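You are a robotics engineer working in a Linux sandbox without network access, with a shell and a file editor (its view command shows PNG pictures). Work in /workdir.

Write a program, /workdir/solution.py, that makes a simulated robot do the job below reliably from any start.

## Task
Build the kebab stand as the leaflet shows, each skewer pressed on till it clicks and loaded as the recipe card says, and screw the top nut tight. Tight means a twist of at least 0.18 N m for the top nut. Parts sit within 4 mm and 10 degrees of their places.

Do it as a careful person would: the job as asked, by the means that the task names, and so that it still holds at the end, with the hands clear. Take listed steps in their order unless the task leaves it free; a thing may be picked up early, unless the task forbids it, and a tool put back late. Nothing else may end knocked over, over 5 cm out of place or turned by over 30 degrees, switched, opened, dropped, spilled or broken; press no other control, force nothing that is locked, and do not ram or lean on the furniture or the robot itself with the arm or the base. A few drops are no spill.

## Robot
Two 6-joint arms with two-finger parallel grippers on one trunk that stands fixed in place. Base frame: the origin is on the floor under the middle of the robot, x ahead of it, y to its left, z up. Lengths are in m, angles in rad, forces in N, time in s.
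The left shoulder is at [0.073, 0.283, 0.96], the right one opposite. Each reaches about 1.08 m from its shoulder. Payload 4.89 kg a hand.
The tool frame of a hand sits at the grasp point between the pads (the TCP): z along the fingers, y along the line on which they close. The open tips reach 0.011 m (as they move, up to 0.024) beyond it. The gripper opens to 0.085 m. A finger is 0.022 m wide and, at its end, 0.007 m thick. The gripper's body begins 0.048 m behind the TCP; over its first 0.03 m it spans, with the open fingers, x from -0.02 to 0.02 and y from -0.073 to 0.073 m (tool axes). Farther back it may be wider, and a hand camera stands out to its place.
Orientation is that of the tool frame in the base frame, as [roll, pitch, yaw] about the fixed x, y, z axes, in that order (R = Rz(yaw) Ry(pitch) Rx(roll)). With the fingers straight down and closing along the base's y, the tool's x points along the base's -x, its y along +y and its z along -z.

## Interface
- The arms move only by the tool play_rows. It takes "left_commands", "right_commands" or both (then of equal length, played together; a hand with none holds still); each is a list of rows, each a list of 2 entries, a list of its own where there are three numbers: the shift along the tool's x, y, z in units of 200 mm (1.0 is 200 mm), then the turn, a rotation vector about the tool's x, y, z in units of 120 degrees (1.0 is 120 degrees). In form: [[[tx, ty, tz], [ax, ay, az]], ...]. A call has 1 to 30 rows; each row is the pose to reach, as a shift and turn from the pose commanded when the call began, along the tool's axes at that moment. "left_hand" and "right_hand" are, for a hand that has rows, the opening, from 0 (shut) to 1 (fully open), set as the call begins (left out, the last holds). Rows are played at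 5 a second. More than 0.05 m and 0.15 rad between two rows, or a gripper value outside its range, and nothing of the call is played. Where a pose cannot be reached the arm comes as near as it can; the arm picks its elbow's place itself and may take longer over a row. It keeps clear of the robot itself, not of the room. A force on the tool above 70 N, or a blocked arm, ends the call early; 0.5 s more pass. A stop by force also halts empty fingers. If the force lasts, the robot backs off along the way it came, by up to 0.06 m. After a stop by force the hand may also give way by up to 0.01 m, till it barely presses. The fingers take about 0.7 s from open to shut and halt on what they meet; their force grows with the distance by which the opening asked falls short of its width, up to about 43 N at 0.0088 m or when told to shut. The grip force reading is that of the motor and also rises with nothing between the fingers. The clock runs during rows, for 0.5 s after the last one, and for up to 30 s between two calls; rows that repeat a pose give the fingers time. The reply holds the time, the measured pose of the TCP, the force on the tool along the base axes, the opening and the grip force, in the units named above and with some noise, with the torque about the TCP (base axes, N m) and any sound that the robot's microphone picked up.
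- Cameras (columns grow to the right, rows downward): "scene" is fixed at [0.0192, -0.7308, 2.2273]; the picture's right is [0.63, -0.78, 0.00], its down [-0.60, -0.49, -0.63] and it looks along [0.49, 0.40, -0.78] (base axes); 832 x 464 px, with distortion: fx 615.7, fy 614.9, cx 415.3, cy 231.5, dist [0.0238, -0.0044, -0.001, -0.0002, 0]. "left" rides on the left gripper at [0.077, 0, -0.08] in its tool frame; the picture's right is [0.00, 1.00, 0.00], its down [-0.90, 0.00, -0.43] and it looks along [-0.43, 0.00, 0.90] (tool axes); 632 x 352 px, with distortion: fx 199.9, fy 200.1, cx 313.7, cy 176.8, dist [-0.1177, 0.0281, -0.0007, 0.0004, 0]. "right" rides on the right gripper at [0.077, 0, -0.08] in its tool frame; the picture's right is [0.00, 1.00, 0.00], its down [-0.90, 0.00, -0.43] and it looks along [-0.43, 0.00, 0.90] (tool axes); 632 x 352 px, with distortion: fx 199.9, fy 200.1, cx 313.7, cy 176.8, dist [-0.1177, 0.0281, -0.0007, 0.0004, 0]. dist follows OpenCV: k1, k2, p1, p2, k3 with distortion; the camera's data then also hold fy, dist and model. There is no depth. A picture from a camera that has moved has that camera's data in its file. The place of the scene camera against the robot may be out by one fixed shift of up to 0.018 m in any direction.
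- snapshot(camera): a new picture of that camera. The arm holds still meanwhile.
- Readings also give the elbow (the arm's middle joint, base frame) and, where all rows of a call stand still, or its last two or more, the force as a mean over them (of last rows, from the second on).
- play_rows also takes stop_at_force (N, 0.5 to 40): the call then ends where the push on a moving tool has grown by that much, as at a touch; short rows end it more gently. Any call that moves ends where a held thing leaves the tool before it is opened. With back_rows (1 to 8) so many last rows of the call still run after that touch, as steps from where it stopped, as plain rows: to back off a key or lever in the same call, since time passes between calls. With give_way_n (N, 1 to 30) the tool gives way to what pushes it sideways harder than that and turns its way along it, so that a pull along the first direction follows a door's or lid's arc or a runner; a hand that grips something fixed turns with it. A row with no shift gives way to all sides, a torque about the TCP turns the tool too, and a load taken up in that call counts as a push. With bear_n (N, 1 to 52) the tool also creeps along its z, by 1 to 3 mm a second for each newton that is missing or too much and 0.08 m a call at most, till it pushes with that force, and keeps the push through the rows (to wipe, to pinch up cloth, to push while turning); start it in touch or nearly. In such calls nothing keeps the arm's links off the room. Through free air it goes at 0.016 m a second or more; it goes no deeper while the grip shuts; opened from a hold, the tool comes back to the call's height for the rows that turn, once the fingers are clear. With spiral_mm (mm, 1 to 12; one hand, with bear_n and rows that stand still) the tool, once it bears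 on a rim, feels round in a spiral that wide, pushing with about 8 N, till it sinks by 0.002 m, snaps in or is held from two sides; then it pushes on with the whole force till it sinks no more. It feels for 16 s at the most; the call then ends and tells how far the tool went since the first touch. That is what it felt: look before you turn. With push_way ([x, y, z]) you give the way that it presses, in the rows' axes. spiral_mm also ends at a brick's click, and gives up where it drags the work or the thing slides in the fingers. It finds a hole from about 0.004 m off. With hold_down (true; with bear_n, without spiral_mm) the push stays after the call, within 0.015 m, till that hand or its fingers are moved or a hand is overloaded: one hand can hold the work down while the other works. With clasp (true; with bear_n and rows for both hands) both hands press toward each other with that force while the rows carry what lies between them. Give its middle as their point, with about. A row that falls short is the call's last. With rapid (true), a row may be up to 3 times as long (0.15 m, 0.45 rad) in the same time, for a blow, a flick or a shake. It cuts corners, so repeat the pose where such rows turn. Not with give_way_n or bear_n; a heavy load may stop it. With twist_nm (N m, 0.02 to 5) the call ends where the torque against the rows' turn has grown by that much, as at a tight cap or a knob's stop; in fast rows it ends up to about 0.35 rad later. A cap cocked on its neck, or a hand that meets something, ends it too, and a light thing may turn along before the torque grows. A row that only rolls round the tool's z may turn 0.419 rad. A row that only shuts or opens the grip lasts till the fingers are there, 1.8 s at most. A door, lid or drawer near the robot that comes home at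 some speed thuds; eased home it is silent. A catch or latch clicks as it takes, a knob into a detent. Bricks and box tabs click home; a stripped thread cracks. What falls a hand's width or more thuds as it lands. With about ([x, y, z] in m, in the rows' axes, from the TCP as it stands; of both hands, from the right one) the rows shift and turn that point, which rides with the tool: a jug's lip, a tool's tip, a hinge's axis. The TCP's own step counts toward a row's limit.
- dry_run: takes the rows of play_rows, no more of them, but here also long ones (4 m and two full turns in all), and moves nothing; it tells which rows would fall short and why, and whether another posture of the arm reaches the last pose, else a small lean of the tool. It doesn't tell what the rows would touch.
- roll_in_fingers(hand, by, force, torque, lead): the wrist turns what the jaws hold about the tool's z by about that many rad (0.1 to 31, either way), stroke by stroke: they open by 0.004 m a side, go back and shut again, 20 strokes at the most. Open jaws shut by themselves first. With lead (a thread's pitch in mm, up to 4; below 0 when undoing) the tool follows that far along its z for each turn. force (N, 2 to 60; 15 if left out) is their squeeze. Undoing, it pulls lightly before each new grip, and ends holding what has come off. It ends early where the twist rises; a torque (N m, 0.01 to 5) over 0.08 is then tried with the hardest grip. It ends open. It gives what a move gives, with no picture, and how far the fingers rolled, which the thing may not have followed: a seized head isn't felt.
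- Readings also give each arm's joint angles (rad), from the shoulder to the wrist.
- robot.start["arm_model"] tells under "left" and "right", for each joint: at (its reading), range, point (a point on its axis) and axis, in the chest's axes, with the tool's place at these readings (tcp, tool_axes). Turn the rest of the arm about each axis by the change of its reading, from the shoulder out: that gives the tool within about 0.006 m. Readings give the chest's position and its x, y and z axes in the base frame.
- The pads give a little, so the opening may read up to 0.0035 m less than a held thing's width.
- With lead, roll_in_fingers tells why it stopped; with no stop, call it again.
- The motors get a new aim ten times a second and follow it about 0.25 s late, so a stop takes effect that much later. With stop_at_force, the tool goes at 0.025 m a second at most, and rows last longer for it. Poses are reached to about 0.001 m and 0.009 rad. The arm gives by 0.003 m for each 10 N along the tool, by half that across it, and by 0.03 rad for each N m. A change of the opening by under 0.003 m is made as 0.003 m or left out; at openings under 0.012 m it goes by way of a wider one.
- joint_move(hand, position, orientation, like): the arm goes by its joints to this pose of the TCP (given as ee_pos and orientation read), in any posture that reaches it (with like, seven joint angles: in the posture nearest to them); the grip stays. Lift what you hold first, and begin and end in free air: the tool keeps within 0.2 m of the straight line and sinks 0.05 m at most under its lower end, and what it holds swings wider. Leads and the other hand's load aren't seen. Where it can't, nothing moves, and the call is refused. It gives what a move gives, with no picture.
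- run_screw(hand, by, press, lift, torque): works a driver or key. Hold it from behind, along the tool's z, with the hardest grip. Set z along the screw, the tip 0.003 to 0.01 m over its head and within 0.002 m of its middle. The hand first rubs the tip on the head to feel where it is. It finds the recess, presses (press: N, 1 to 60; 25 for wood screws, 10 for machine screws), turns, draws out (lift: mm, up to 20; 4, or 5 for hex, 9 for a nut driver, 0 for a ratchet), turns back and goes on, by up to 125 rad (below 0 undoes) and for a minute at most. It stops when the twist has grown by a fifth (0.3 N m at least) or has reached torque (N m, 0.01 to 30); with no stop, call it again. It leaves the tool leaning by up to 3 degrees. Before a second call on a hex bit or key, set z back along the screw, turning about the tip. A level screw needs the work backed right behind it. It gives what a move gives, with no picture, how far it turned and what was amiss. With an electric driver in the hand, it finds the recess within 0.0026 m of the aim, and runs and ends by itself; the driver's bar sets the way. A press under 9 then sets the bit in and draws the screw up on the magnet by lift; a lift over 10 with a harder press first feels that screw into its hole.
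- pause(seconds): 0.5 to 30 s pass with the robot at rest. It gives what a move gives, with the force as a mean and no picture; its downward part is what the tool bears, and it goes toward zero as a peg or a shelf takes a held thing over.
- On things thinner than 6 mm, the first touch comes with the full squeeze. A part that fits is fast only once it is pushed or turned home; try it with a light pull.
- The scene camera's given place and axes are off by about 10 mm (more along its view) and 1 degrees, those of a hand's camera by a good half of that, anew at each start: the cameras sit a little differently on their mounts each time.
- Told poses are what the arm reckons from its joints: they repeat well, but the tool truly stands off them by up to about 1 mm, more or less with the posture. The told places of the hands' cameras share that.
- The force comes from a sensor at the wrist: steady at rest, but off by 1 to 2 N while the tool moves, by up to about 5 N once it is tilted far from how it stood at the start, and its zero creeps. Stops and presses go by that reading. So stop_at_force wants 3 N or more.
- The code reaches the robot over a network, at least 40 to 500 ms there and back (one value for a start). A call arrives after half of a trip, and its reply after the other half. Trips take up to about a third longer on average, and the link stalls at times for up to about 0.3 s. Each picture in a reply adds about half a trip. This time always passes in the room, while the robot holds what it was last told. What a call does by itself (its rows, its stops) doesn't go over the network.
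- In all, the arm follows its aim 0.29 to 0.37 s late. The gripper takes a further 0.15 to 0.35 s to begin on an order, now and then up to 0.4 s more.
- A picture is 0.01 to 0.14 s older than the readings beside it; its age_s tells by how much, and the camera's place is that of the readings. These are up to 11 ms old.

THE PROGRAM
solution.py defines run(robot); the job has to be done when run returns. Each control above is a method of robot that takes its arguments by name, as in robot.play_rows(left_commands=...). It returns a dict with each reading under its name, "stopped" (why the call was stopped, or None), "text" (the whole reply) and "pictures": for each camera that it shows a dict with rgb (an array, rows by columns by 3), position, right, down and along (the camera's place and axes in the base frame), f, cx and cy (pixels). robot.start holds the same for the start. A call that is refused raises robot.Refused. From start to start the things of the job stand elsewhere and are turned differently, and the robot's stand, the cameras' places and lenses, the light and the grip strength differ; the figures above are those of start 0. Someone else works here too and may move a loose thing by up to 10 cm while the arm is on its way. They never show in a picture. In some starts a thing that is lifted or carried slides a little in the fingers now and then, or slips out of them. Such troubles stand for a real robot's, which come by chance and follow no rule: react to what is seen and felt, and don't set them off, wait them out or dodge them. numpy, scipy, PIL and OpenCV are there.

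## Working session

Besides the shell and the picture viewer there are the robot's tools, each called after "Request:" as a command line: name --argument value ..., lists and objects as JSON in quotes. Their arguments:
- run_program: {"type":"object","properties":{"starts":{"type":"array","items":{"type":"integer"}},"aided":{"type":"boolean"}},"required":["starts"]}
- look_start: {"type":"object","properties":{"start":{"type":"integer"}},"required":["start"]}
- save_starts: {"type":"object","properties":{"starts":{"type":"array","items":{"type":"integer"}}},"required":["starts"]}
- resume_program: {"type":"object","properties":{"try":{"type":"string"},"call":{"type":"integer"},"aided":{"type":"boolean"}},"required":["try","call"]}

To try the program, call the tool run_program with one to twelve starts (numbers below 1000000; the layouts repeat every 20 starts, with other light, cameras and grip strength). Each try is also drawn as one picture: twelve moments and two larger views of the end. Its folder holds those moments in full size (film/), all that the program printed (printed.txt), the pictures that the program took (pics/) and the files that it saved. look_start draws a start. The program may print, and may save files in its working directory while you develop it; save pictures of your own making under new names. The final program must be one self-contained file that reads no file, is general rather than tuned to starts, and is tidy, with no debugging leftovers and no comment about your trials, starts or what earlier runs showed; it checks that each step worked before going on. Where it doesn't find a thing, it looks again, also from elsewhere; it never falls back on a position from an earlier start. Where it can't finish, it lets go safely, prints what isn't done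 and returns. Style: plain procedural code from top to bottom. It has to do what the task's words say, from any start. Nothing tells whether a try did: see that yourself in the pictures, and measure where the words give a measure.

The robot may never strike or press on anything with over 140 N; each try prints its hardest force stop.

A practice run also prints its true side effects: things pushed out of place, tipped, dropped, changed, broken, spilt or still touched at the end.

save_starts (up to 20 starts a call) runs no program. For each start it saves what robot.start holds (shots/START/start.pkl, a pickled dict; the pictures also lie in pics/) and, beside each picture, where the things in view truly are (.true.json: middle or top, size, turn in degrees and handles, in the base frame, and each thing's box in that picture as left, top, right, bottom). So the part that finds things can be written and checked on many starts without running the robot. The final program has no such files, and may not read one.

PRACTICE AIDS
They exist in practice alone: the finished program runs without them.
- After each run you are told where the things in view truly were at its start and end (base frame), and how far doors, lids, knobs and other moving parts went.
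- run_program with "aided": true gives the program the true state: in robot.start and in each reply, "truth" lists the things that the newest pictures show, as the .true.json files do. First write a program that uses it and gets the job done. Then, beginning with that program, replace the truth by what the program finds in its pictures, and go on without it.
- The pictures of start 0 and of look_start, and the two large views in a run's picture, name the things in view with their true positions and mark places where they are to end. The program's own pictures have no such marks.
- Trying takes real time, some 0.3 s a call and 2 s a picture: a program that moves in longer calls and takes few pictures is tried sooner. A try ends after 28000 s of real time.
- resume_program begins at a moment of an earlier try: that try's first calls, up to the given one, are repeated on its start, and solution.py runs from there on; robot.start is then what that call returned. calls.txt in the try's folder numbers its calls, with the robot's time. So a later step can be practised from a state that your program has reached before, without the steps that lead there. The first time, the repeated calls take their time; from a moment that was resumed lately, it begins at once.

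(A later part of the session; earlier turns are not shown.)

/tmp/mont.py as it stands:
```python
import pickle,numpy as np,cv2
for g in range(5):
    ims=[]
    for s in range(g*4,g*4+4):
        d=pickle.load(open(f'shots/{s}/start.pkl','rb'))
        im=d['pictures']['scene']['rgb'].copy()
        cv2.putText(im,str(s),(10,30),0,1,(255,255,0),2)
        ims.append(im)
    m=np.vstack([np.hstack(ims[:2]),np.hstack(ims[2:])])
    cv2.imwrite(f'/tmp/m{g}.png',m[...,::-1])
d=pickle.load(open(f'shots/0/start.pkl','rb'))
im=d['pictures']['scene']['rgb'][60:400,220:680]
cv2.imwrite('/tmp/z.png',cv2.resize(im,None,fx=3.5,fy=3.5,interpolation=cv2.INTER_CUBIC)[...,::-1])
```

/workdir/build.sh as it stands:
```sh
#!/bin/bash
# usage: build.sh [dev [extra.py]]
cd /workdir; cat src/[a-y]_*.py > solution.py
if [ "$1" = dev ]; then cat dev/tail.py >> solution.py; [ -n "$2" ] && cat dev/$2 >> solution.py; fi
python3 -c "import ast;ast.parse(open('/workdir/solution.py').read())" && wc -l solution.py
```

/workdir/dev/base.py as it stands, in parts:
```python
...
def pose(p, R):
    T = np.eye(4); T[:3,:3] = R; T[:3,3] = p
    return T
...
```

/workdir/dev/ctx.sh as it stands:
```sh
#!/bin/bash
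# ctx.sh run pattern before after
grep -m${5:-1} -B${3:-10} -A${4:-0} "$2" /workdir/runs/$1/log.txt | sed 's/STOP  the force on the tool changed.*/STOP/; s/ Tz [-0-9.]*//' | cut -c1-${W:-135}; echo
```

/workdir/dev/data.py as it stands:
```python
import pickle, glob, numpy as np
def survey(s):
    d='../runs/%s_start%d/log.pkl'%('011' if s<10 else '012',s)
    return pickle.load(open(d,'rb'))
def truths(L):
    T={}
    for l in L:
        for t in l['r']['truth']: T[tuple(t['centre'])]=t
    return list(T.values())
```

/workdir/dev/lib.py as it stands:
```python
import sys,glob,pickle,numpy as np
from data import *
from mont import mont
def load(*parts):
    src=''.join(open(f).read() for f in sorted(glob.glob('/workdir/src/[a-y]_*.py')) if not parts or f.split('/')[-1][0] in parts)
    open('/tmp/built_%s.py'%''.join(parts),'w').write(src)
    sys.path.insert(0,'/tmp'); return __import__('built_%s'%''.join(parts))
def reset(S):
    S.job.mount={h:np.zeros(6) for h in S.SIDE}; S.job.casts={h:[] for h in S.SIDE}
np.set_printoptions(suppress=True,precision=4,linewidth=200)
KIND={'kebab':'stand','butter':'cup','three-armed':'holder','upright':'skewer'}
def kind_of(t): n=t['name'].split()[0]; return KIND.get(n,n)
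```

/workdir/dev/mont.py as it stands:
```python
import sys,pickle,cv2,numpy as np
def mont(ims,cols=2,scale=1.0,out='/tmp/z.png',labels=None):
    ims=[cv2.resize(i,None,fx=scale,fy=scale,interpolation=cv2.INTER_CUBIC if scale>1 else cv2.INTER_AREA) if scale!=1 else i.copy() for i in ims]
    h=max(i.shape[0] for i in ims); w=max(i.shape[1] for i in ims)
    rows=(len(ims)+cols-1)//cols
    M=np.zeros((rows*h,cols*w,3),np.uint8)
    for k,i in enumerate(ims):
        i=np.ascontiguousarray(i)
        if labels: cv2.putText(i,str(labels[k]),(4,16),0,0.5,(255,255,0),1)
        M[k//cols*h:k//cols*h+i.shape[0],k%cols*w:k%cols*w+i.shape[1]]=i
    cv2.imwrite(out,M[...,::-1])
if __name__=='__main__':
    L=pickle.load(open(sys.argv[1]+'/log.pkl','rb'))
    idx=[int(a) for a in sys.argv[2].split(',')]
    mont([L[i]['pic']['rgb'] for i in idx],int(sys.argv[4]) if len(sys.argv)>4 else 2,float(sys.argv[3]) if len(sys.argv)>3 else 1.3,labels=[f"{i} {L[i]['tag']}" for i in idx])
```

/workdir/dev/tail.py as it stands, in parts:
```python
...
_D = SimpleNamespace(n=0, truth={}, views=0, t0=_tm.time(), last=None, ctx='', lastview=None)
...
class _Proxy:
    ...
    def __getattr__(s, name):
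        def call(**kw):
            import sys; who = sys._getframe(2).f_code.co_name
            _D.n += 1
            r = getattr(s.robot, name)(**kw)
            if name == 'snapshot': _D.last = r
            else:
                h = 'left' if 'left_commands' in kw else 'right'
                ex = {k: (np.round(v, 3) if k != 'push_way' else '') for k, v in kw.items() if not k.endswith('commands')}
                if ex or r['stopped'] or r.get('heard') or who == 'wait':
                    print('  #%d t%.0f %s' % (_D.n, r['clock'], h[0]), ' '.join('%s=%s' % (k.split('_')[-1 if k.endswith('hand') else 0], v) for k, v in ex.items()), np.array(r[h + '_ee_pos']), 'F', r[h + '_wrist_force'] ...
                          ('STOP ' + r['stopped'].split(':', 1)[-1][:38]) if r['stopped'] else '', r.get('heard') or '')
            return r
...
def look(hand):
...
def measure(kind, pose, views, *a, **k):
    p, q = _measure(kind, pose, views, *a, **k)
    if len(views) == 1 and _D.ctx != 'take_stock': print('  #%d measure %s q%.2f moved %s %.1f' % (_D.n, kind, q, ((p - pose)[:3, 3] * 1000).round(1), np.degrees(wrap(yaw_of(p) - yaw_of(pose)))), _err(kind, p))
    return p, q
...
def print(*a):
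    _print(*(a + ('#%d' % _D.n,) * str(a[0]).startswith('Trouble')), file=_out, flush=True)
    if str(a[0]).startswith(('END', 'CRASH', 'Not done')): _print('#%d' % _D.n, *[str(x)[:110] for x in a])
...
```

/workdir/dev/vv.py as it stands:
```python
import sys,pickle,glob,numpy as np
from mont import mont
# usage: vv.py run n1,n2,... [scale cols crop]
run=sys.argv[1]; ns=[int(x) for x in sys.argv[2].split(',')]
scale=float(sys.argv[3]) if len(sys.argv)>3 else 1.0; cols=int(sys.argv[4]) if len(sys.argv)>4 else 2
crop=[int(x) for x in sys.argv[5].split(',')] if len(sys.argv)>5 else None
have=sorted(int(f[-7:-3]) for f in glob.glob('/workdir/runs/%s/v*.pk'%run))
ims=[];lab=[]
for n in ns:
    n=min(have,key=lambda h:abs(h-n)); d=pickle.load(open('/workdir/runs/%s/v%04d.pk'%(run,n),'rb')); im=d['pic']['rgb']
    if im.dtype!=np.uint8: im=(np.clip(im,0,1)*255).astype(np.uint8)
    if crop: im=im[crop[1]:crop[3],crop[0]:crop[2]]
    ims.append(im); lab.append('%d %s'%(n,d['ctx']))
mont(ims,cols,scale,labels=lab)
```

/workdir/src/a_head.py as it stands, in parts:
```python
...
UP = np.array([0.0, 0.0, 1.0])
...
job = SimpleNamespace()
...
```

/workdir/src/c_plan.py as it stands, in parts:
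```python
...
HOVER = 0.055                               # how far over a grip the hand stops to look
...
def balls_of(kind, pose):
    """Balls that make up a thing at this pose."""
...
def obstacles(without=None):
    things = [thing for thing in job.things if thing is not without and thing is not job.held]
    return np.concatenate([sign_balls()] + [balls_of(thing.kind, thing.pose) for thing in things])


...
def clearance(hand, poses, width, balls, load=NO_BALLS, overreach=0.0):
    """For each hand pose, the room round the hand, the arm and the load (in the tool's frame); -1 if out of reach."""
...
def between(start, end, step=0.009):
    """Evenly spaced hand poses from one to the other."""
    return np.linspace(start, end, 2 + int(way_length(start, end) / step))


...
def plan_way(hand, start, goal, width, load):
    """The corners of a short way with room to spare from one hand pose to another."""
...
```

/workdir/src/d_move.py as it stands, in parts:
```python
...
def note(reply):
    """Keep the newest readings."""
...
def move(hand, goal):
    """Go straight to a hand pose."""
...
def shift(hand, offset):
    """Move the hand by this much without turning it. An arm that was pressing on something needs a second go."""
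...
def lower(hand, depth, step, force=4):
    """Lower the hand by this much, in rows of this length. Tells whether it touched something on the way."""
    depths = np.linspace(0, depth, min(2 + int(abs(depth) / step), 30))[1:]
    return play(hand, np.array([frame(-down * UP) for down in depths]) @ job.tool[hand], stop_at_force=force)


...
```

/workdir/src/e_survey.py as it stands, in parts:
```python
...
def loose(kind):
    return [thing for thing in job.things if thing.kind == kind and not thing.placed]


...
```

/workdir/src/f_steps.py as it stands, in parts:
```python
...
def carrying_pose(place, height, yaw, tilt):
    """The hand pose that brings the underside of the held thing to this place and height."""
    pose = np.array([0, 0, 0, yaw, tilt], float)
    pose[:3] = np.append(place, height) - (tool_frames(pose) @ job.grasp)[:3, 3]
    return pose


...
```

```bash
cd /workdir; dev/ctx.sh 026_start3 "FIT_SKEWER (2" 19 0 | head -14; dev/ctx.sh 026_start14 "^Trouble" 6 0; dev/ctx.sh 026_start15 "^Trouble" 6 0; grep -A8 "TAKE tomato" runs/026_start13/log.txt | grep -v "hand=0.635\|held" | sed 's/ Tz [-0-9.]*//' | cut -c1-120; grep -h -A6 "TAKE tomato" runs/026_start*/log.txt | grep -A1 "hand=0.4 " | grep -o " w .*" | awk '{printf "%.1f/%s ", $2*1000,$3} NR%2==0{printf "| "}'
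```

```text
  #74 t192 r hand=0.471 [ 0.7041 -0.1289  0.9278] F [0.0, -0.4, -0.6] w 0.0401 0.0  
#74 real 236 FIT_SKEWER (1,)
#74 real 236 TAKE skewer [ 0.652 -0.459  0.745] right tilt 0 yaw 50 -> 40 stand rel 0.750 cost 0.0
  #78 t201 r hand=0.224 [ 0.6522 -0.4589  0.9116] F [-0.2, -0.3, 0.4] w 0.0187 0.1  
  #79 measure skewer q0.96 moved [ 0.2 -0.1  0. ] 0.0 err [  -0.7 -117.3   57. ] tilt 102
  #81 t207 r stop=4 [ 0.6522 -0.4592  0.8577] F [-0.3, -0.1, 0.1] w 0.0187 0.1  
  #82 t209 r hand=0.0 [ 0.6522 -0.4592  0.8577] F [-0.2, 0.1, 0.1] w 0.0048 30.0  
  #83 t210 r  [ 0.6522 -0.4592  0.8577] F [-0.1, 0.3, 0.2] w 0.0048 29.3  
  #84 measure skewer q0.96 moved [-0.6 -0.2  0. ] 0.0 err [  -1.3 -117.5   57. ] tilt 102
  #86 held skewer in take: err [  -1.6 -117.6   96.9] tilt 102
  #89 held skewer in bring_over_rod: err [124.8 165.7 120.5] tilt 102
  #89 measure stand q0.99 moved [0.  0.3 0. ] 0.0 err [-0.3  0.8  0. ] yaw -0.4 tilt 0
  #91 t230 r stop=4 [ 0.7773 -0.1738  0.8639] F [0.9, 0.1, 0.7] w 0.0048 30.0 STOP
  #92 t231 r hand=0.224 [ 0.777  -0.1729  0.864 ] F [1.1, 0.3, -0.2] w 0.0187 0.1  
#232 real 641 TAKE tomato [0.918 0.454 0.74 ] left tilt 0 yaw 30 -> 50 stand rel 0.821 cost 1.4
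  #235 t522 l hand=0.635 [0.917  0.4539 0.821 ] F [-0.1, 0.0, 0.6] w 0.0556 0.0  
  #236 measure tomato q0.99 moved [-0.6  1.   0. ] 0.0 err [0.1 1.2 0. ] tilt 0
  #238 t528 l stop=4 [0.9172 0.4551 0.7653] F [0.0, -0.2, 1.2] w 0.0556 0.1  
  #239 t530 l hand=0.4 [0.9171 0.4551 0.7652] F [-0.1, -0.1, 1.2] w 0.0336 0.0  
  #240 t531 l  [0.9171 0.4551 0.7652] F [-0.1, -0.2, 1.5] w 0.0336 0.0  
Trouble: the fingers have not got the tomato. #240

#215 real 582 TAKE onion [0.72  0.12  0.748] right tilt 15 yaw 10 -> 10 stand rel 0.843 cost 2.0
  #218 t511 r hand=0.694 [0.7164 0.1193 0.8307] F [-1.7, -1.4, 0.4] w 0.0597 0.0  
  #219 measure onion q0.91 moved [ 0.4 -0.1  0. ] 0.0 err [ 0.1 -0.2  0.5] tilt 0
  #221 t517 r stop=4 [0.7163 0.1189 0.7761] F [-1.7, -1.3, 1.0] w 0.0597 0.0  
  #222 t519 r hand=0.471 [0.7163 0.1189 0.776 ] F [-1.7, -1.2, 1.1] w 0.0403 0.1  
  #223 t521 r  [0.7162 0.1189 0.776 ] F [-1.3, -1.2, 1.1] w 0.0403 0.1  
Trouble: the fingers have not got the onion. #223

#312 real 821 TAKE tomato [0.803 0.055 0.748] right tilt 0 yaw 0 -> 0 stand rel 0.821 cost 1.4
  #317 measure tomato q1.00 moved [ 0.3 -0.4  0. ] 0.0 err [-0.4  0.7  0. ] tilt 0
  #319 t703 r stop=4 [0.8045 0.0551 0.7741] F [-1.2, 0.6, 0.2] w 0.0552 0.1  
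  #321 t706 r hand=0.4 [0.8034 0.0545 0.7743] F [-0.8, 1.0, 0.0] w 0.0367 8.4  
  #322 t708 r  [0.8034 0.0545 0.7743] F [-0.7, 0.9, 0.0] w 0.0367 8.5  
  #323 measure tomato q0.87 moved [0.1 0.  0. ] 0.0 err [-0.2  0.7  0. ] tilt 0
  #327 measure stand q1.00 moved [-0.5  0.1  0. ] 0.0 err [-0.6  0.6 -0. ] yaw -0.1 tilt 0
--
#370 real 968 TAKE tomato [0.704 0.331 0.74 ] right tilt -20 yaw -110 -> -70 stand rel 0.844 cost 2.0
  #376 measure tomato q1.00 moved [0.1 0.1 0. ] 0.0 err [0.1 0.7 0. ] tilt 0
  #378 t834 r stop=4 [0.7024 0.3257 0.7676] F [-0.5, 1.5, 0.5] w 0.0552 0.1  
  #379 t836 r hand=0.4 [0.7024 0.3256 0.768 ] F [-0.8, 1.2, 0.6] w 0.0367 9.3  
  #380 t838 r  [0.7024 0.3256 0.768 ] F [-0.4, 1.5, 0.7] w 0.0367 8.8  
  #381 measure tomato q0.95 moved [-0.1 -0.5  0. ] 0.0 err [0.  0.1 0. ] tilt 0
  #386 measure stand q1.00 moved [-0.1 -0.3  0. ] 0.0 err [-0.2  0.5 -0. ] yaw -0.1 tilt 0
--
#414 real 1077 TAKE tomato [0.993 0.007 0.743] left tilt -32 yaw -180 -> -180 [0.72 0.04] rel 0.748 cost 1.5
  #419 measure tomato q0.76 moved [-1.7 -1.6  0. ] 0.0 err [-0.5 -0.5 -2. ] tilt 21
  #421 t931 l stop=4 [0.9861 0.0057 0.774 ] F [0.1, 2.5, -0.7] w 0.0552 0.0  
  #422 t934 l hand=0.4 [0.986  0.0057 0.7741] F [0.2, 2.3, -0.5] w 0.0361 9.1  
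  #423 t935 l  [0.986  0.0057 0.7741] F [0.0, 2.3, -0.5] w 0.0361 8.8  
  #424 measure tomato q0.88 moved [ 0.  -1.3  0. ] 0.0 err [-1.5 -1.8 -2. ] tilt 19
  #430 t947 l stop=4 [0.7154 0.0406 0.7919] F [0.4, 2.4, -0.9] w 0.0356 4.3  
  #431 t950 l stop=3 [0.715  0.0406 0.7801] F [0.3, 2.3, -0.6] w 0.0356 3.8 STOP  the force on the tool changed by as m 
--
#433 real 1123 TAKE tomato [0.723 0.039 0.748] right tilt 10 yaw 0 -> 0 stand rel 0.838 cost 1.5
  #438 measure tomato q0.76 moved [0.8 3.  0. ] 0.0 err [0.3 1.1 0. ] tilt 1
  #440 t977 r stop=4 [0.7219 0.042  0.775 ] F [-0.4, 1.3, 0.1] w 0.0543 0.2  
  #441 t979 r hand=0.4 [0.7218 0.042  0.7751] F [-0.5, 1.2, 0.7] w 0.0348 3.6  
  #442 t980 r  [0.7218 0.042  0.7751] F [-0.3, 1.3, 0.8] w 0.0348 4.3  
  #443 measure tomato q0.78 moved [1.2 0.1 0. ] 0.0 err [1.5 0.3 0. ] tilt 1
  #447 measure stand q0.96 moved [0.5 0.2 0. ] 0.0 err [ 0.1  0.6 -0. ] yaw -0.2 tilt 0
36.7/6.8 36.7/6.9 | 36.7/8.0 36.7/7.6 | 36.7/7.4 36.7/7.4 | 36.9/8.7 36.9/8.1 | 37.2/8.9 36.9/8.6 | 36.9/9.1 36.9/7.6 | 36.9/8.2 36.9/7.5 | 36.9/11.3 36.9/10.9 | 36.9/10.8 36.9/11.0 | 36.9/8.2 36.9/8.4 | 37.2/8.6 37.2/9.0 | 36.9/8.3 36.9/8.6 | 37.2/8.3 37.2/8.0 | 36.7/8.4 36.7/8.5 | 36.7/9.3 36.7/8.8 | 36.1/9.1 36.1/8.8 | 34.8/3.6 34.8/4.3 | 33.6/0.0 33.6/0.0 | 37.2/7.9 37.2/7.6 | 37.2/6.9 37.2/7.0 | 36.4/8.7 36.4/7.8 | 37.0/7.0 37.0/7.3 | 36.3/6.6 36.3/6.5 | 37.0/6.6 37.0/6.8 | 37.0/6.9 37.0/6.7 | 36.3/7.4 36.3/7.0 | 36.8/8.4 36.8/7.6 | 36.0/6.3 36.0/6.4 | 36.5/7.6 36.5/7.6 | 37.3/7.5 37.3/7.3 | 37.3/7.0 37.3/7.1 | 36.8/7.0 36.8/6.8 | 37.2/7.7 37.2/7.8 | 37.2/8.1 37.2/8.1 | 37.2/7.0 37.2/7.2 | 37.2/7.2 37.2/7.4 | 36.4/7.2 36.4/7.2 | 36.4/6.1 36.4/6.9 | 36.0/8.0 36.0/7.3 | 36.9/8.9 36.9/9.3 | 
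```

```bash
cd /workdir/dev; ls ../runs/026_start3/v*.pk | sed 's/.*v0//; s/.pk//' | tr '\n' ' ' | cut -c1-150; python3 vv.py 026_start3 80,84,86,106 1.0 2
```

```text
005 007 009 011 013 015 017 019 021 023 025 030 032 034 036 038 040 042 045 049 055 057 061 079 084 086 089 106 116 118 120 122 124 126 128 130 132 13
```

View /tmp/z.png

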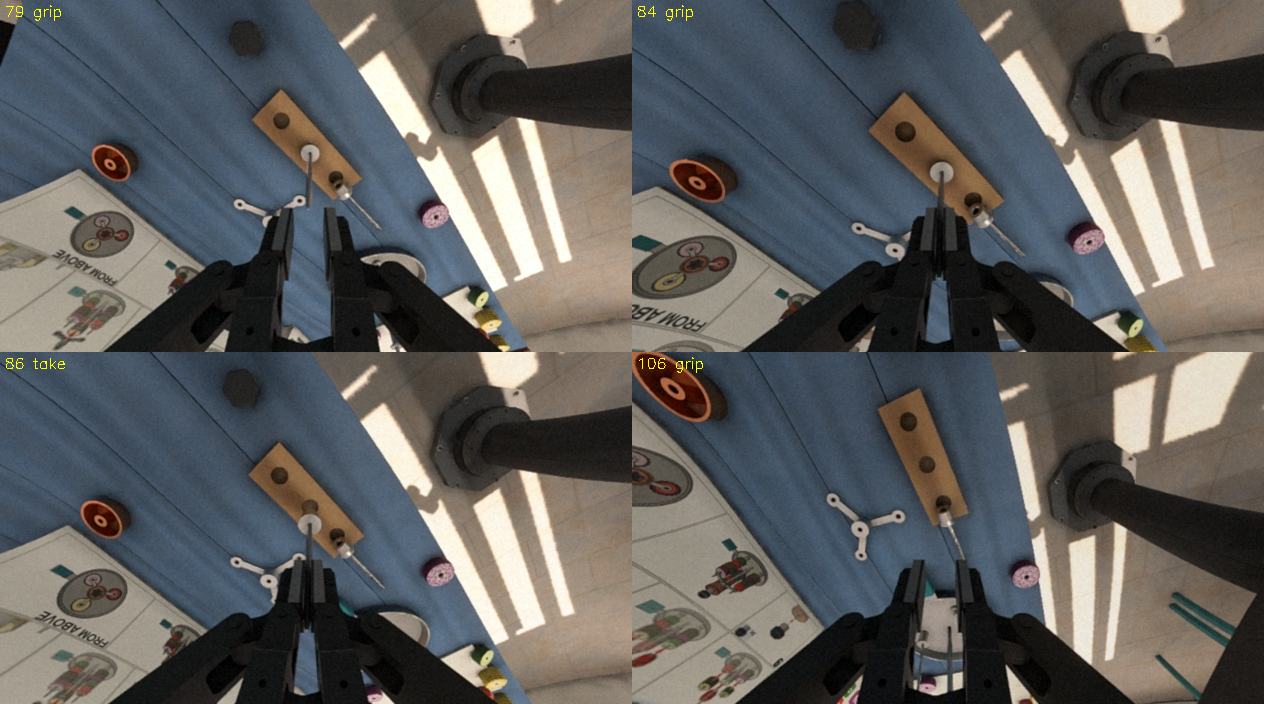

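```bash
cd /workdir; dev/ctx.sh 026_start3 "FIT_SKEWER (0" 2 14; cd dev; python3 vv.py 026_start3 49,55,57,61 1.0 2; python3 - <<'EOF'
from lib import *
S=load(); J=S.job
d=pickle.load(open('/workdir/runs/026_start3/v0057.pk','rb')); vars(J).update(d['job'])
e=pickle.load(open('/workdir/runs/026_start3/v0061.pk','rb'))
print([(t.kind,t.pose[:3,3]) for t in J.things if t.kind in('skewer','rack')], J.pose['right'], e['job']['pose']['right'])
load_=S.balls_of('skewer',J.grasp); way=S.plan_way('right',J.pose['right'],e['job']['pose']['right'],0.005,load_); print(way)
p=J.pose['right']
for c in way:
    P=S.between(p,c); print(S.clearance('right',P,0.005,S.obstacles(),load_).round(3)); p=c
EOF
```

```text
    sta[ 0.726 -0.175] ske[ 0.654 -0.509] ske[ 0.652 -0.459] ske[ 0.65  -0.409] hol[ 0.767 -0.415] cup[ 0.87  -0.627] nut[ 0.622 -0.592
#45 real 159 CLEAR_BEHIND_STAND 
#45 real 159 FIT_SKEWER (0,)
#45 real 159 TAKE skewer [ 0.654 -0.509  0.745] right tilt 0 yaw 100 -> 100 stand rel 0.750 cost 0.1
  #48 t138 r hand=0.224 [ 0.6543 -0.5081  0.9124] F [-0.1, -0.1, 0.4] w 0.0192 0.0  
  #49 measure skewer q0.95 moved [ 0. -0.  0.] 0.0 err [  3.  -99.3  -0. ] tilt 0
  #51 t143 r stop=4 [ 0.6541 -0.5102  0.8569] F [0.4, 0.3, 0.0] w 0.0192 0.0  
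  #53 t146 r hand=0.0 [ 0.6536 -0.5092  0.8569] F [1.0, 0.6, -0.6] w 0.0048 30.1  
  #54 t148 r  [ 0.6536 -0.5092  0.8569] F [0.6, 0.3, -0.8] w 0.0048 30.2  
  #55 measure skewer q0.96 moved [ 0.  -0.1  0. ] 0.0 err [  2.  -50.4  -0. ] tilt 0
  #57 held skewer in take: err [  2.  -50.4  40.3] tilt 0
  #61 held skewer in bring_over_rod: err [ 47.3 212.9 122. ] tilt 102
  #61 measure stand q1.00 moved [-0.3 -0.3  0. ] 0.0 err [-0.3  0.5  0. ] yaw -0.4 tilt 0
  #63 t172 r stop=4 [ 0.6993 -0.1293  0.8628] F [0.8, -0.1, 0.8] w 0.0048 30.0 STOP
  #64 t173 r hand=0.224 [ 0.6993 -0.1293  0.8628] F [0.8, 0.1, 0.4] w 0.0187 0.2  
  #66 t177 r hand=0.0 [ 0.6994 -0.1293  0.9184] F [0.1, 0.3, -0.4] w 0.0 26.1  
  #69 t183 r stop=4 [ 0.7035 -0.1292  0.9073] F [0.4, -0.3, 0.7] w 0.0 26.2 STOP

[('skewer', array([ 0.654 , -0.5094,  0.745 ])), ('skewer', array([ 0.6521, -0.4592,  0.745 ])), ('skewer', array([ 0.6504, -0.4093,  0.745 ])), ('rack', array([ 0.654, -0.458,  0.74 ]))] [ 0.6536 -0.5092  0.8972  1.7476  0.005 ] [ 0.6997 -0.1288  0.9219  1.7466  0.002 ]
[[ 0.6536 -0.5092  1.0172  1.7476  0.005 ]
 [ 0.6633 -0.1454  0.9219  1.7466  0.002 ]
 [ 0.6997 -0.1288  0.9219  1.7466  0.002 ]]
[0.035 0.036 0.036 0.036 0.036 0.036 0.036 0.036 0.036 0.036 0.037 0.039 0.042 0.047 0.052]
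[0.202 0.2   0.199 0.198 0.197 0.196 0.195 0.194 0.193 0.191 0.19  0.189 0.188 0.187 0.186 0.185 0.183 0.181 0.172 0.164 0.156 0.148 0.139 0.131 0.123 0.116 0.108 0.101 0.093 0.086 0.08  0.073 0.067
 0.062 0.057 0.053 0.05  0.047 0.045 0.043 0.04  0.039 0.039]
[0.039 0.037 0.036 0.036 0.035 0.036]
```

View /tmp/z.png

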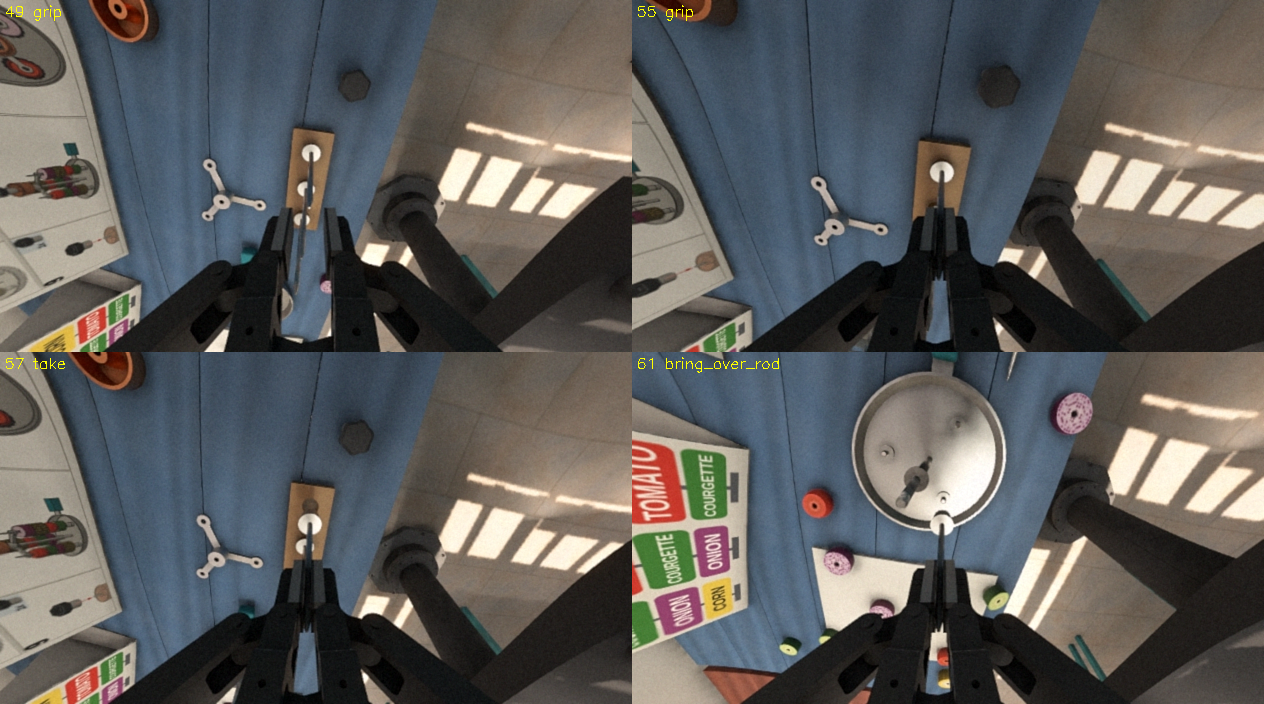

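```bash
cd /workdir; grep -A24 "^#414 real.*TAKE tomato" runs/026_start13/log.txt | sed 's/ Tz [-0-9.]*//' | cut -c1-135; grep -A2 "TAKE_STOCK" runs/026_start14/log.txt | grep -o "tom\[[^]]*\]/*" | tr '\n' ' '; sed -n '414,432p' runs/026_start13/calls.txt | cut -c1-150; cd dev; python3 vv.py 026_start13 419,424,438,443,447,452 2.2 3 200,90,430,290
```

```text
#414 real 1077 TAKE tomato [0.993 0.007 0.743] left tilt -32 yaw -180 -> -180 [0.72 0.04] rel 0.748 cost 1.5
  #418 t926 l hand=0.635 [0.9894 0.008  0.829 ] F [0.5, 2.4, -0.8] w 0.0552 0.1  
  #419 measure tomato q0.76 moved [-1.7 -1.6  0. ] 0.0 err [-0.5 -0.5 -2. ] tilt 21
  #421 t931 l stop=4 [0.9861 0.0057 0.774 ] F [0.1, 2.5, -0.7] w 0.0552 0.0  
  #422 t934 l hand=0.4 [0.986  0.0057 0.7741] F [0.2, 2.3, -0.5] w 0.0361 9.1  
  #423 t935 l  [0.986  0.0057 0.7741] F [0.0, 2.3, -0.5] w 0.0361 8.8  
  #424 measure tomato q0.88 moved [ 0.  -1.3  0. ] 0.0 err [-1.5 -1.8 -2. ] tilt 19
  #430 t947 l stop=4 [0.7154 0.0406 0.7919] F [0.4, 2.4, -0.9] w 0.0356 4.3  
  #431 t950 l stop=3 [0.715  0.0406 0.7801] F [0.3, 2.3, -0.6] w 0.0356 3.8 STOP  the force on the tool changed by as m 
  #432 t952 l hand=0.635 [0.7151 0.0406 0.7803] F [0.4, 2.5, -0.6] w 0.0543 0.0  
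#433 real 1123 TAKE tomato [0.723 0.039 0.748] right tilt 10 yaw 0 -> 0 stand rel 0.838 cost 1.5
  #437 t971 r hand=0.635 [0.721  0.039  0.8294] F [-0.5, 0.4, 0.4] w 0.0543 0.1  
  #438 measure tomato q0.76 moved [0.8 3.  0. ] 0.0 err [0.3 1.1 0. ] tilt 1
  #440 t977 r stop=4 [0.7219 0.042  0.775 ] F [-0.4, 1.3, 0.1] w 0.0543 0.2  
  #441 t979 r hand=0.4 [0.7218 0.042  0.7751] F [-0.5, 1.2, 0.7] w 0.0348 3.6  
  #442 t980 r  [0.7218 0.042  0.7751] F [-0.3, 1.3, 0.8] w 0.0348 4.3  
  #443 measure tomato q0.78 moved [1.2 0.1 0. ] 0.0 err [1.5 0.3 0. ] tilt 1
  #447 held tomato in bring_over_rod: err [ 1.7 -0.1  0.2] tilt 1
  #447 measure stand q0.96 moved [0.5 0.2 0. ] 0.0 err [ 0.1  0.6 -0. ] yaw -0.2 tilt 0
  #451 t997 r stop=4 [ 0.9446 -0.1338  0.8955] F [0.2, 1.0, 0.8] w 0.0348 4.4  
  #452 t1000 r stop=4 [ 0.9444 -0.1342  0.8648] F [0.2, 0.9, 0.2] w 0.0348 4.2  
  #453 t1001 r hand=0.635 [ 0.9444 -0.1342  0.8647] F [-0.4, 1.2, 0.3] w 0.0543 0.0  
#455 real 1187 FIT_FOOD ('corn', 1, 4)
#455 real 1188 TAKE corn [0.899 0.355 0.74 ] left tilt 0 yaw 0 -> 0 [0.72 0.06] rel 0.748 cost -0.1
  #459 t1019 l hand=0.729 [0.8984 0.3566 0.8184] F [0.1, 1.6, -1.2] w 0.0625 0.1  
tom[0.653 0.307] tom[0.918 0.454] tom[0.603 0.095] tom[0.653 0.307] tom[0.977 0.478] tom[0.602 0.095] 414 908.9 s snapshot
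415 914.9 s play_rows
416 919.8 s play_rows
417 924.7 s play_rows
418 925.8 s play_rows
419 926.0 s snapshot
420 927.7 s play_rows
421 931.2 s play_rows
422 933.6 s play_rows
423 935.1 s play_rows
424 935.4 s snapshot
425 937.4 s play_rows
426 940.9 s play_rows
427 942.3 s play_rows
428 943.6 s play_rows
429 944.9 s play_rows
430 947.2 s play_rows
431 950.1 s play_rows
432 951.8 s play_rows
```

View /tmp/z.png

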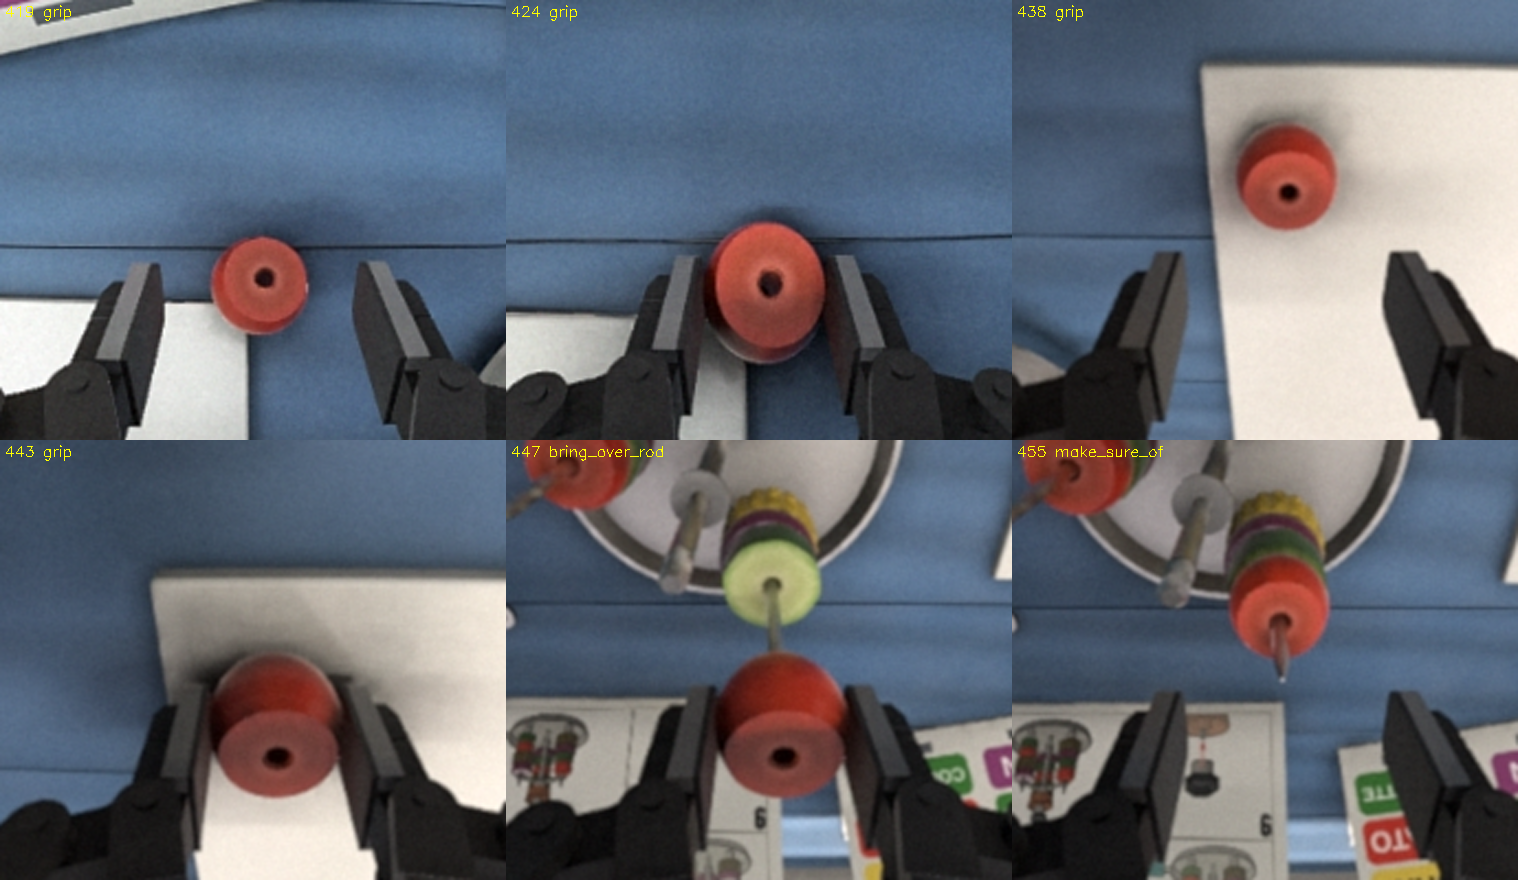

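```bash
cd /workdir; python3 - <<'EOF'
import pickle
for n in (317,323,327,419,424,438,443,447,455):
    d=pickle.load(open('/workdir/runs/026_start13/v%04d.pk'%n,'rb')); p=d['tool'][:3,3]
    t=min([t for t in d['truth'] if 'tomato' in t['name']],key=lambda t:sum((a-b)**2 for a,b in zip(t['centre'],p))); print(n,{k:v for k,v in t.items() if k not in('name','box','boxes')})
EOF
cat dev/gx.py; for r in 022 023 024 025; do echo == $r; head -c 900 runs/${r}_start10/printed.txt; done
```

```text
317 {'centre': [0.804, 0.054, 0.759], 'size': [0.04, 0.04, 0.022], 'yaw': 42.0, 'tilt': 0, 'foot_top_z': [0.748, 0.77]}
323 {'centre': [0.804, 0.054, 0.759], 'size': [0.04, 0.04, 0.022], 'yaw': 42.0, 'tilt': 0, 'foot_top_z': [0.748, 0.77]}
327 {'centre': [0.858, -0.129, 0.908], 'size': [0.04, 0.04, 0.022], 'yaw': 42.0, 'tilt': 0, 'foot_top_z': [0.897, 0.919]}
419 {'centre': [0.995, 0.006, 0.756], 'size': [0.04, 0.04, 0.022], 'yaw': 5.0, 'tilt': 21, 'foot_top_z': [0.736, 0.776]}
424 {'centre': [0.996, 0.006, 0.756], 'size': [0.04, 0.04, 0.022], 'yaw': 5.0, 'tilt': 19, 'foot_top_z': [0.736, 0.775]}
438 {'centre': [0.724, 0.041, 0.759], 'size': [0.04, 0.04, 0.022], 'yaw': 9.0, 'tilt': 1, 'foot_top_z': [0.748, 0.77]}
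443 {'centre': [0.724, 0.042, 0.759], 'size': [0.04, 0.04, 0.022], 'yaw': 10.0, 'tilt': 1, 'foot_top_z': [0.748, 0.77]}
447 {'centre': [0.946, -0.134, 0.908], 'size': [0.04, 0.04, 0.022], 'yaw': 10.0, 'tilt': 1, 'foot_top_z': [0.897, 0.919]}
455 {'centre': [0.947, -0.134, 0.841], 'size': [0.04, 0.04, 0.022], 'yaw': 11.0, 'tilt': 1, 'foot_top_z': [0.83, 0.852]}
import numpy as np
from scipy.spatial.transform import Rotation as R
S = {}
Z = [[0, 0, 0], [0, 0, 0]]
def call(rows, w=None):
    k = {} if w is None else dict(left_hand=w / 85)
    t = S['r']['clock']; r = S['r'] = S['robot'].play_rows(left_commands=rows, **k)
    return '%.1f/%.1f%s' % (r['left_gripper_width'] * 1000, r['left_gripper_force'], '!' * bool(r['stopped']))
def go(d):
    r = S['r']; l = R.from_euler('xyz', r['left_orientation']).inv().apply(d); n = 3 + int(np.linalg.norm(d) / 0.015)
    call([[(l * min(i / n, 1) / 0.2).tolist(), [0, 0, 0]] for i in range(1, n + 3)])
def goto(x, y, z):
    call([Z], 56); p = np.array(S['r']['left_ee_pos'])
    go([0, 0, 0.06]); go([x - p[0], y - p[1], 0]); go(np.array([x, y, z]) - S['r']['left_ee_pos'])
def trial(frm, ask, hold=3):
    call([Z], frm); a = call([Z], ask); b = call([Z] * hold)
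    return '%s>%s %s %s' % (frm, ask, a, b)
def run(robot):
    S.update(robot=robot, r=robot.start)
    main()
== 022
start t658.60 0.0552 0.0 [0.8827, 0.4956, 0.768] [-0.2, 0.3, 1.0] 
order t660.30 0.0332 19.2 [0.8829, 0.4959, 0.7687] [-0.1, 0.1, 0.8] 
taken ['stopped', 'text', 'taken', 'pictures']
taken ['stopped', 'text', 'taken', 'pictures']
end t671.20 0.0372 0.1 [0.8827, 0.4956, 0.768] [-0.2, 0.3, 0.7] 
== 023
tomato
40.3>37 1.8s 44.0/0.1 37.2/0.2! | 44>37 1.6s 37.2/0.0 37.2/0.1 | 40.3>37 1.8s 37.2/0.0 37.2/0.0 | 54>37 1.5s 37.2/0.0 37.2/0.1
40.3>36.5 1.8s 36.4/0.1 36.4/0.2 | 44>36.5 1.6s 36.4/0.1 36.4/0.0 | 40.3>36.5 1.7s 36.4/0.1 36.4/0.0 | 54>36.5 1.6s 36.4/0.1 36.4/0.0
40.3>36 1.3s 36.4/0.0 36.4/0.0 | 44>36 1.4s 36.4/0.1 36.4/0.0 | 40.3>36 1.4s 36.4/0.1 36.4/0.0 | 54>36 1.8s 36.4/0.0 36.4/0.0
40.3>35.5 1.4s 35.6/0.6 35.6/0.3 | 44>35.5 1.4s 35.6/0.1 35.6/0.3 | 40.3>35.5 1.6s 35.6/0.1 35.6/0.0 | 54>35.5 1.7s 35.6/0.1 35.6/0.0
40.3>35 1.5s 35.6/0.0 35.6/0.1 | 44>35 1.6s 35.6/0.1 35.6/0.0 | 40.3>35 1.6s 35.6/0.0 35.6/0.0 | 54>35 1.6s 35.6/0.1 35.6/0.0
40.3>34.5 1.6s 34.8/1.5 34.8/0.9 | 44>34.5 1.6s 35.2/1.0 35.2/1.5 | 40.3>34.5 1.5s 34.8/1.2 34.8/1.2 | 54>34.5 1.7s 35.2/1.4 35.2/1.8
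40.3>34 1.7s 34.4/1.6 34.4/0.7 | 44>34 2.4s 34.4/0.0! 34.4/0.1 | 40.3>34 1.5s 34.4/0.1 34.4/0.1 | 54>34 1.6s 34.== 024
tomato1
44>34 36.4/7.6 36.4/8.1 | 54>34 36.4/8.8 36.4/8.5
44>34 36.4/6.9 36.4/7.1 | 54>34 36.0/8.1 36.0/8.6
44>33.5 36.0/8.3 36.0/8.4 | 54>33.5 35.6/9.0 35.6/8.7
44>33 35.6/9.4 35.6/8.8 | 54>33 35.6/8.3 35.6/7.6
44>32.5 35.2/8.5 35.2/8.6 | 54>32.5 35.2/8.8 35.2/8.8
44>32 34.8/8.1 34.8/8.9 | 54>32 34.0/10.1 34.0/9.6
44>31.5 34.0/8.4 34.0/8.9 | 54>31.5 34.0/8.7 34.0/8.8
44>31 34.0/9.4 34.0/9.5 | 54>31 33.6/9.4 33.6/9.9
44>30.5 33.6/9.7 33.6/9.9 | 54>30.5 33.6/10.1 33.6/9.5
44>30 32.8/11.0 32.8/10.4 | 54>30 32.4/10.9 32.4/10.6
tomato2
44>34 36.8/8.9 36.8/9.0 | 54>34 36.8/9.0 36.8/9.2 | 40.3>34 36.8/8.8 36.8/9.2 | 44>34 36.8/9.1 36.8/9.0
44>34 36.8/8.6 36.8/9.0 | 54>34 36.8/9.0 36.8/9.0 | 40.3>34 36.8/9.2 36.8/9.0 | 44>34 36.8/8.6 36.8/8.9
44>34 36.8/8.6 36.8/8.9 | 54>34 36.8/9.1 36.8/8.4 | 40.3>34 36.4/9.1 36.4/8.7 | 44>34 36.4/9.5 36.4/8.2
44>34 36.4/9.0 36.4/9.3 | 54>34 36.4/8.7 36.4/8.7 == 025
tomato1 44>34 36.4/7.6 36.4/8.1 44>33 35.2/9.8 35.2/9.5 44>33 35.2/8.1 35.2/6.7 44>34 35.6/5.1 35.6/4.9
tomato2 44>34 36.8/8.8 36.8/9.0 44>32 34.8/11.6 34.8/11.9 44>32 34.8/11.9 34.8/11.0 44>34 35.6/3.9 36.0/3.8
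corn [0.6687, 0.1309, 0.7743]
48.25 48.4/0.1 48.4/0.1 | 48.4/0.0 48.4/0.1 | 48.4/0.2 48.4/0.1 | 48.4/0.0 48.4/0.0 | 48.4/0.2 48.4/0.1 | 48.4/0.1 48.4/0.0
48.0 48.4/0.0 48.4/0.0 | 48.4/0.1 48.4/0.0 | 48.4/0.1 48.4/0.1 | 48.4/0.1 48.4/0.1 | 48.4/0.0 48.4/0.0 | 48.4/0.0 48.4/0.0
47.75 48.0/0.8 48.0/0.4 | 48.0/0.4 48.0/0.2 | 48.0/0.0 48.0/0.7 | 48.0/0.2 48.0/0.1 | 48.0/0.0 48.0/0.1 | 48.0/0.1 48.0/0.0
47.5 48.0/0.1 48.0/0.1 | 48.0/0.0 48.0/0.1 | 48.0/0.1 48.0/0.1 | 48.0/0.2 48.0/0.0 | 48.0/0.0 48.0/0.1 | 48.0/0.2 48.0/0.0
47.25 48.0/0.0 48.0/0.0 | 48.0/0.0 48.0/0.1 | 48.0/0.1 48.0/0.1 | 48.0/0.1 48.0/0.0 | 48.0/0.0 48.0/0.1 | 48.0/0.0 48.0/0.1
47.0 48.0/2.8 48.0/2.4 | 48.0/0.3 48.0/0
```

```bash
cd /workdir; cat > dev/carry.py <<'EOF'
import re,sys,glob
for f in sorted(glob.glob('/workdir/runs/'+sys.argv[1]+'_start*/log.txt')):
    L=open(f).read().split('\n'); out=[]
    for i,l in enumerate(L):
        m=re.match(r'#(\d+) real \d+ TAKE (\w+) \[(.*?)\] (\w+) tilt (\S+)',l)
        if not m or m[2] not in sys.argv[2].split(','): continue
        seq=[];state=0;z=''
        for k in L[i+1:i+22]:
            if k.startswith('#'): break
            mm=re.search(r' w (\S+) (\S+)',k); e=re.search(r'held .* bring_over_rod: err \[(.*?)\].*tilt (\d+)',k)
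            if e: z=' z%s/%s'%(e[1].split()[2],e[2])
            if k.startswith('Trouble'): seq.append('T:'+k.split()[3]); break
            if mm and float(mm[2])>1: seq.append('%.1f/%.0f'%(float(mm[1])*1000,float(mm[2])))
        out.append('%s t%s %s%s'%(m[2][:3]*(',' in sys.argv[2]),m[5],'>'.join(seq[1:2]+seq[2:][-1:]),z))
    print(f.split('/')[-2][9:],' | '.join(out))
EOF
python3 dev/carry.py 026 tomato; echo; python3 dev/carry.py 026 onion,courgette,corn,cup | grep -o "[a-z]* t[-0-9]* [^|]* z[0-9][0-9.]*/[0-9]*" | awk '{split($4,a,"/"); if (substr(a[1],2)+0>2) print}'; grep -h -B4 "slipped out" runs/026_start*/log.txt | grep -v measure | sed 's/ Tz [-0-9.]*//' | cut -c1-140
```

```text
0  t0 36.7/7>36.7/6 z0.4/0 |  t15 36.7/8>36.7/8 z0.4/0 |  t-20 36.7/7>36.7/8 z0.1/0
11  t0 36.9/8>36.9/9 |  t0 36.9/9>36.9/9 z0.4/0 |  t5 36.9/8>36.4/8 |  t0 36.9/8>36.4/7 z-0.4/0 |  t-20 36.9/11>36.4/10 |  t0 36.9/11>36.4/9 z-0./0
12  t-25 36.9/8>36.9/9 |  t-5 37.2/9>36.5/10 z0.4/0 |  t10 36.9/9>36.9/9 z-0.4/1 |  t0 37.2/8>36.9/8 z-0.3/1
13  t0 36.7/8>36.7/9 z-0.2/0 |  t-20 36.7/9>36.7/9 z-0.2/0 |  t-32 36.1/9>35.6/4 |  t10 34.8/4>34.8/4 z0.2/1
14  t0  |  t0 37.2/8>36.8/7 z-0.1/0 |  t0 37.2/7>37.2/6 z0.1/0 |  t-20 36.4/8>36.0/8 z-0.3/0
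15  t-25 37.0/7>37.0/7 z-0./0 |  t5 36.3/6>36.3/6 |  t0 37.0/7>37.0/7 z-0.1/0 |  t-20 37.0/7>37.0/7 |  t15 36.3/7>36.3/7 z0./0
2  t-10 36.8/8>36.8/8 z-0.4/0 |  t15 36.0/6>36.0/6 z-0./0 |  t-32 36.5/8>36.5/7 z0.1/0
3 
5  t-5 37.3/7>37.3/7 z-0.4/0 |  t10 37.3/7>37.3/7 z0.3/0 |  t-5 36.8/7>36.8/6 z-0.8/1
6  t0 37.2/8>37.2/7 z0.1/0 |  t0 37.2/8>T:slipped |  t0 37.2/7>37.2/7 z0.3/0 |  t0 37.2/7>37.2/7 z0.4/0
8  t0 36.4/7>36.4/8 z0.1/0
9  t0 36.4/7>36.4/7 z0./0 |  t0 36.0/7>36.0/8 z0.5/1 |  t-5 36.9/9>36.4/9 z0./0

oni t0 42.8/7>42.8/7 z4.2/0
  #181 t427 l  [0.8451 0.3398 0.7753] F [-1.0, 0.8, 1.8] w 0.0425 7.6  
  #184 t432 l  [0.8711 0.1496 0.9087] F [-1.0, 1.0, 0.9] w 0.0405 0.0 STOP  the held thing left the tool; the com thud
  #185 t434 l  [0.8709 0.1487 0.9089] F [-1.0, 1.1, 0.8] w 0.0405 0.1  
Trouble: the onion slipped out of the left hand. #185
--
  #587 t1351 r  [ 0.9429 -0.4527  0.7656] F [0.8, -0.1, -0.4] w 0.0517 15.9  
  #590 t1356 r  [ 0.8957 -0.271   0.8914] F [0.3, -0.4, -0.7] w 0.0479 0.0 STOP  the held thing left the tool; the com 
  #591 t1358 r  [ 0.8957 -0.2706  0.8914] F [0.8, -0.4, -0.1] w 0.0479 0.1  
Trouble: the cup slipped out of the right hand. #591
--
  #161 t321 r  [0.7706 0.1273 0.7744] F [0.5, 0.9, 1.1] w 0.0424 10.5  
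  #164 t325 r  [ 0.7695 -0.0617  0.887 ] F [-0.3, 1.3, 0.0] w 0.0395 0.0 STOP  the held thing left the tool; the com thud
  #165 t327 r  [ 0.7694 -0.0616  0.8867] F [-0.3, 1.2, 0.2] w 0.0395 0.1  
Trouble: the onion slipped out of the right hand. #165
--
  #237 t491 r  [ 0.6586 -0.053   0.7665] F [0.7, 0.9, 1.2] w 0.0385 10.6  
  #239 t492 r  [ 0.6588 -0.0532  0.8211] F [0.4, 1.0, 0.6] w 0.0356 0.0 STOP  the held thing left the tool; the com 
  #240 t494 r  [ 0.6588 -0.0531  0.8212] F [0.3, 1.0, 0.3] w 0.0356 0.1  
Trouble: the courgette slipped out of the right hand. #240
--
  #619 t1294 r  [ 0.8168 -0.4098  0.7697] F [1.3, 0.7, 0.7] w 0.0239 43.3  
  #621 t1296 r  [ 0.8167 -0.41    0.8251] F [1.0, 0.8, 0.2] w 0.0 32.7 STOP  the held thing left the tool; the com 
  #622 t1298 r  [ 0.8167 -0.41    0.825 ] F [0.9, 0.5, 0.2] w 0.0 32.5  
Trouble: the holder slipped out of the right hand. #622
--
  #677 t1518 r  [ 0.8495 -0.4654  0.7653] F [-0.8, 0.5, 0.8] w 0.0519 18.5  
  #680 t1523 r  [ 0.8736 -0.267   0.9377] F [-1.1, 0.6, -0.2] w 0.0484 0.1 STOP  the held thing left the tool; the com thud
  #681 t1525 r  [ 0.8736 -0.2672  0.9375] F [-1.1, 0.6, -0.3] w 0.0484 0.0  
Trouble: the cup slipped out of the right hand. #681
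--
  #288 t602 l  [0.8791 0.3551 0.7666] F [0.0, 0.0, 1.8] w 0.0372 8.1  
  #291 t607 l  [0.8225 0.1242 0.8826] F [-0.3, -0.2, 1.0] w 0.0336 0.0 STOP  the held thing left the tool; the com 
  #292 t609 l  [0.8225 0.1242 0.8824] F [0.2, 0.2, 1.1] w 0.0336 0.1  
Trouble: the tomato slipped out of the left hand. #292
```

```bash
cd /workdir; sed -i "s/if ex or r\['stopped'\] or r.get('heard') or who == 'wait':/if ex or r['stopped'] or r.get('heard') or who == 'wait' or getattr(_D, 'all', 0):/" dev/tail.py
cat >> dev/tail.py <<'EOF'
def _restore(robot, path):
    d = _pk.load(open(path, 'rb')); vars(job).update(d.get('job', d)); job.robot = robot; job.clicked = False; note(robot.start)
EOF
cat > dev/x1.py <<'EOF'
def _run(robot):
    _restore(robot, '/workdir/runs/026_start13/v0424.pk'); _D.all = 1; _D.n = 423
    hand = 'left'; thing = min(loose('tomato'), key=lambda t: np.linalg.norm(t.pose[:3, 3] - job.pose[hand][:3]))
    thing.pose = measure('tomato', thing.pose, [look(hand)], 0.004, (0.0,), obstacles(thing))[0]
    job.grasp = np.linalg.inv(job.tool[hand]) @ thing.pose; job.held = thing
    yaw, tilt = job.pose[hand][3:]
    shift(hand, HOVER * UP)
    goal = carrying_pose([0.72, 0.04], 0.788, np.radians(-180), np.radians(-32))
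    for corner in plan_way(hand, job.pose[hand], goal, job.width[hand], balls_of('tomato', job.grasp)):
        move(hand, corner)
    look(hand)
    lower(hand, 0.026, 0.004)
    look(hand)
def _verdict(robot): return ''
EOF
./build.sh dev x1.py
```

```text
1597 solution.py
```

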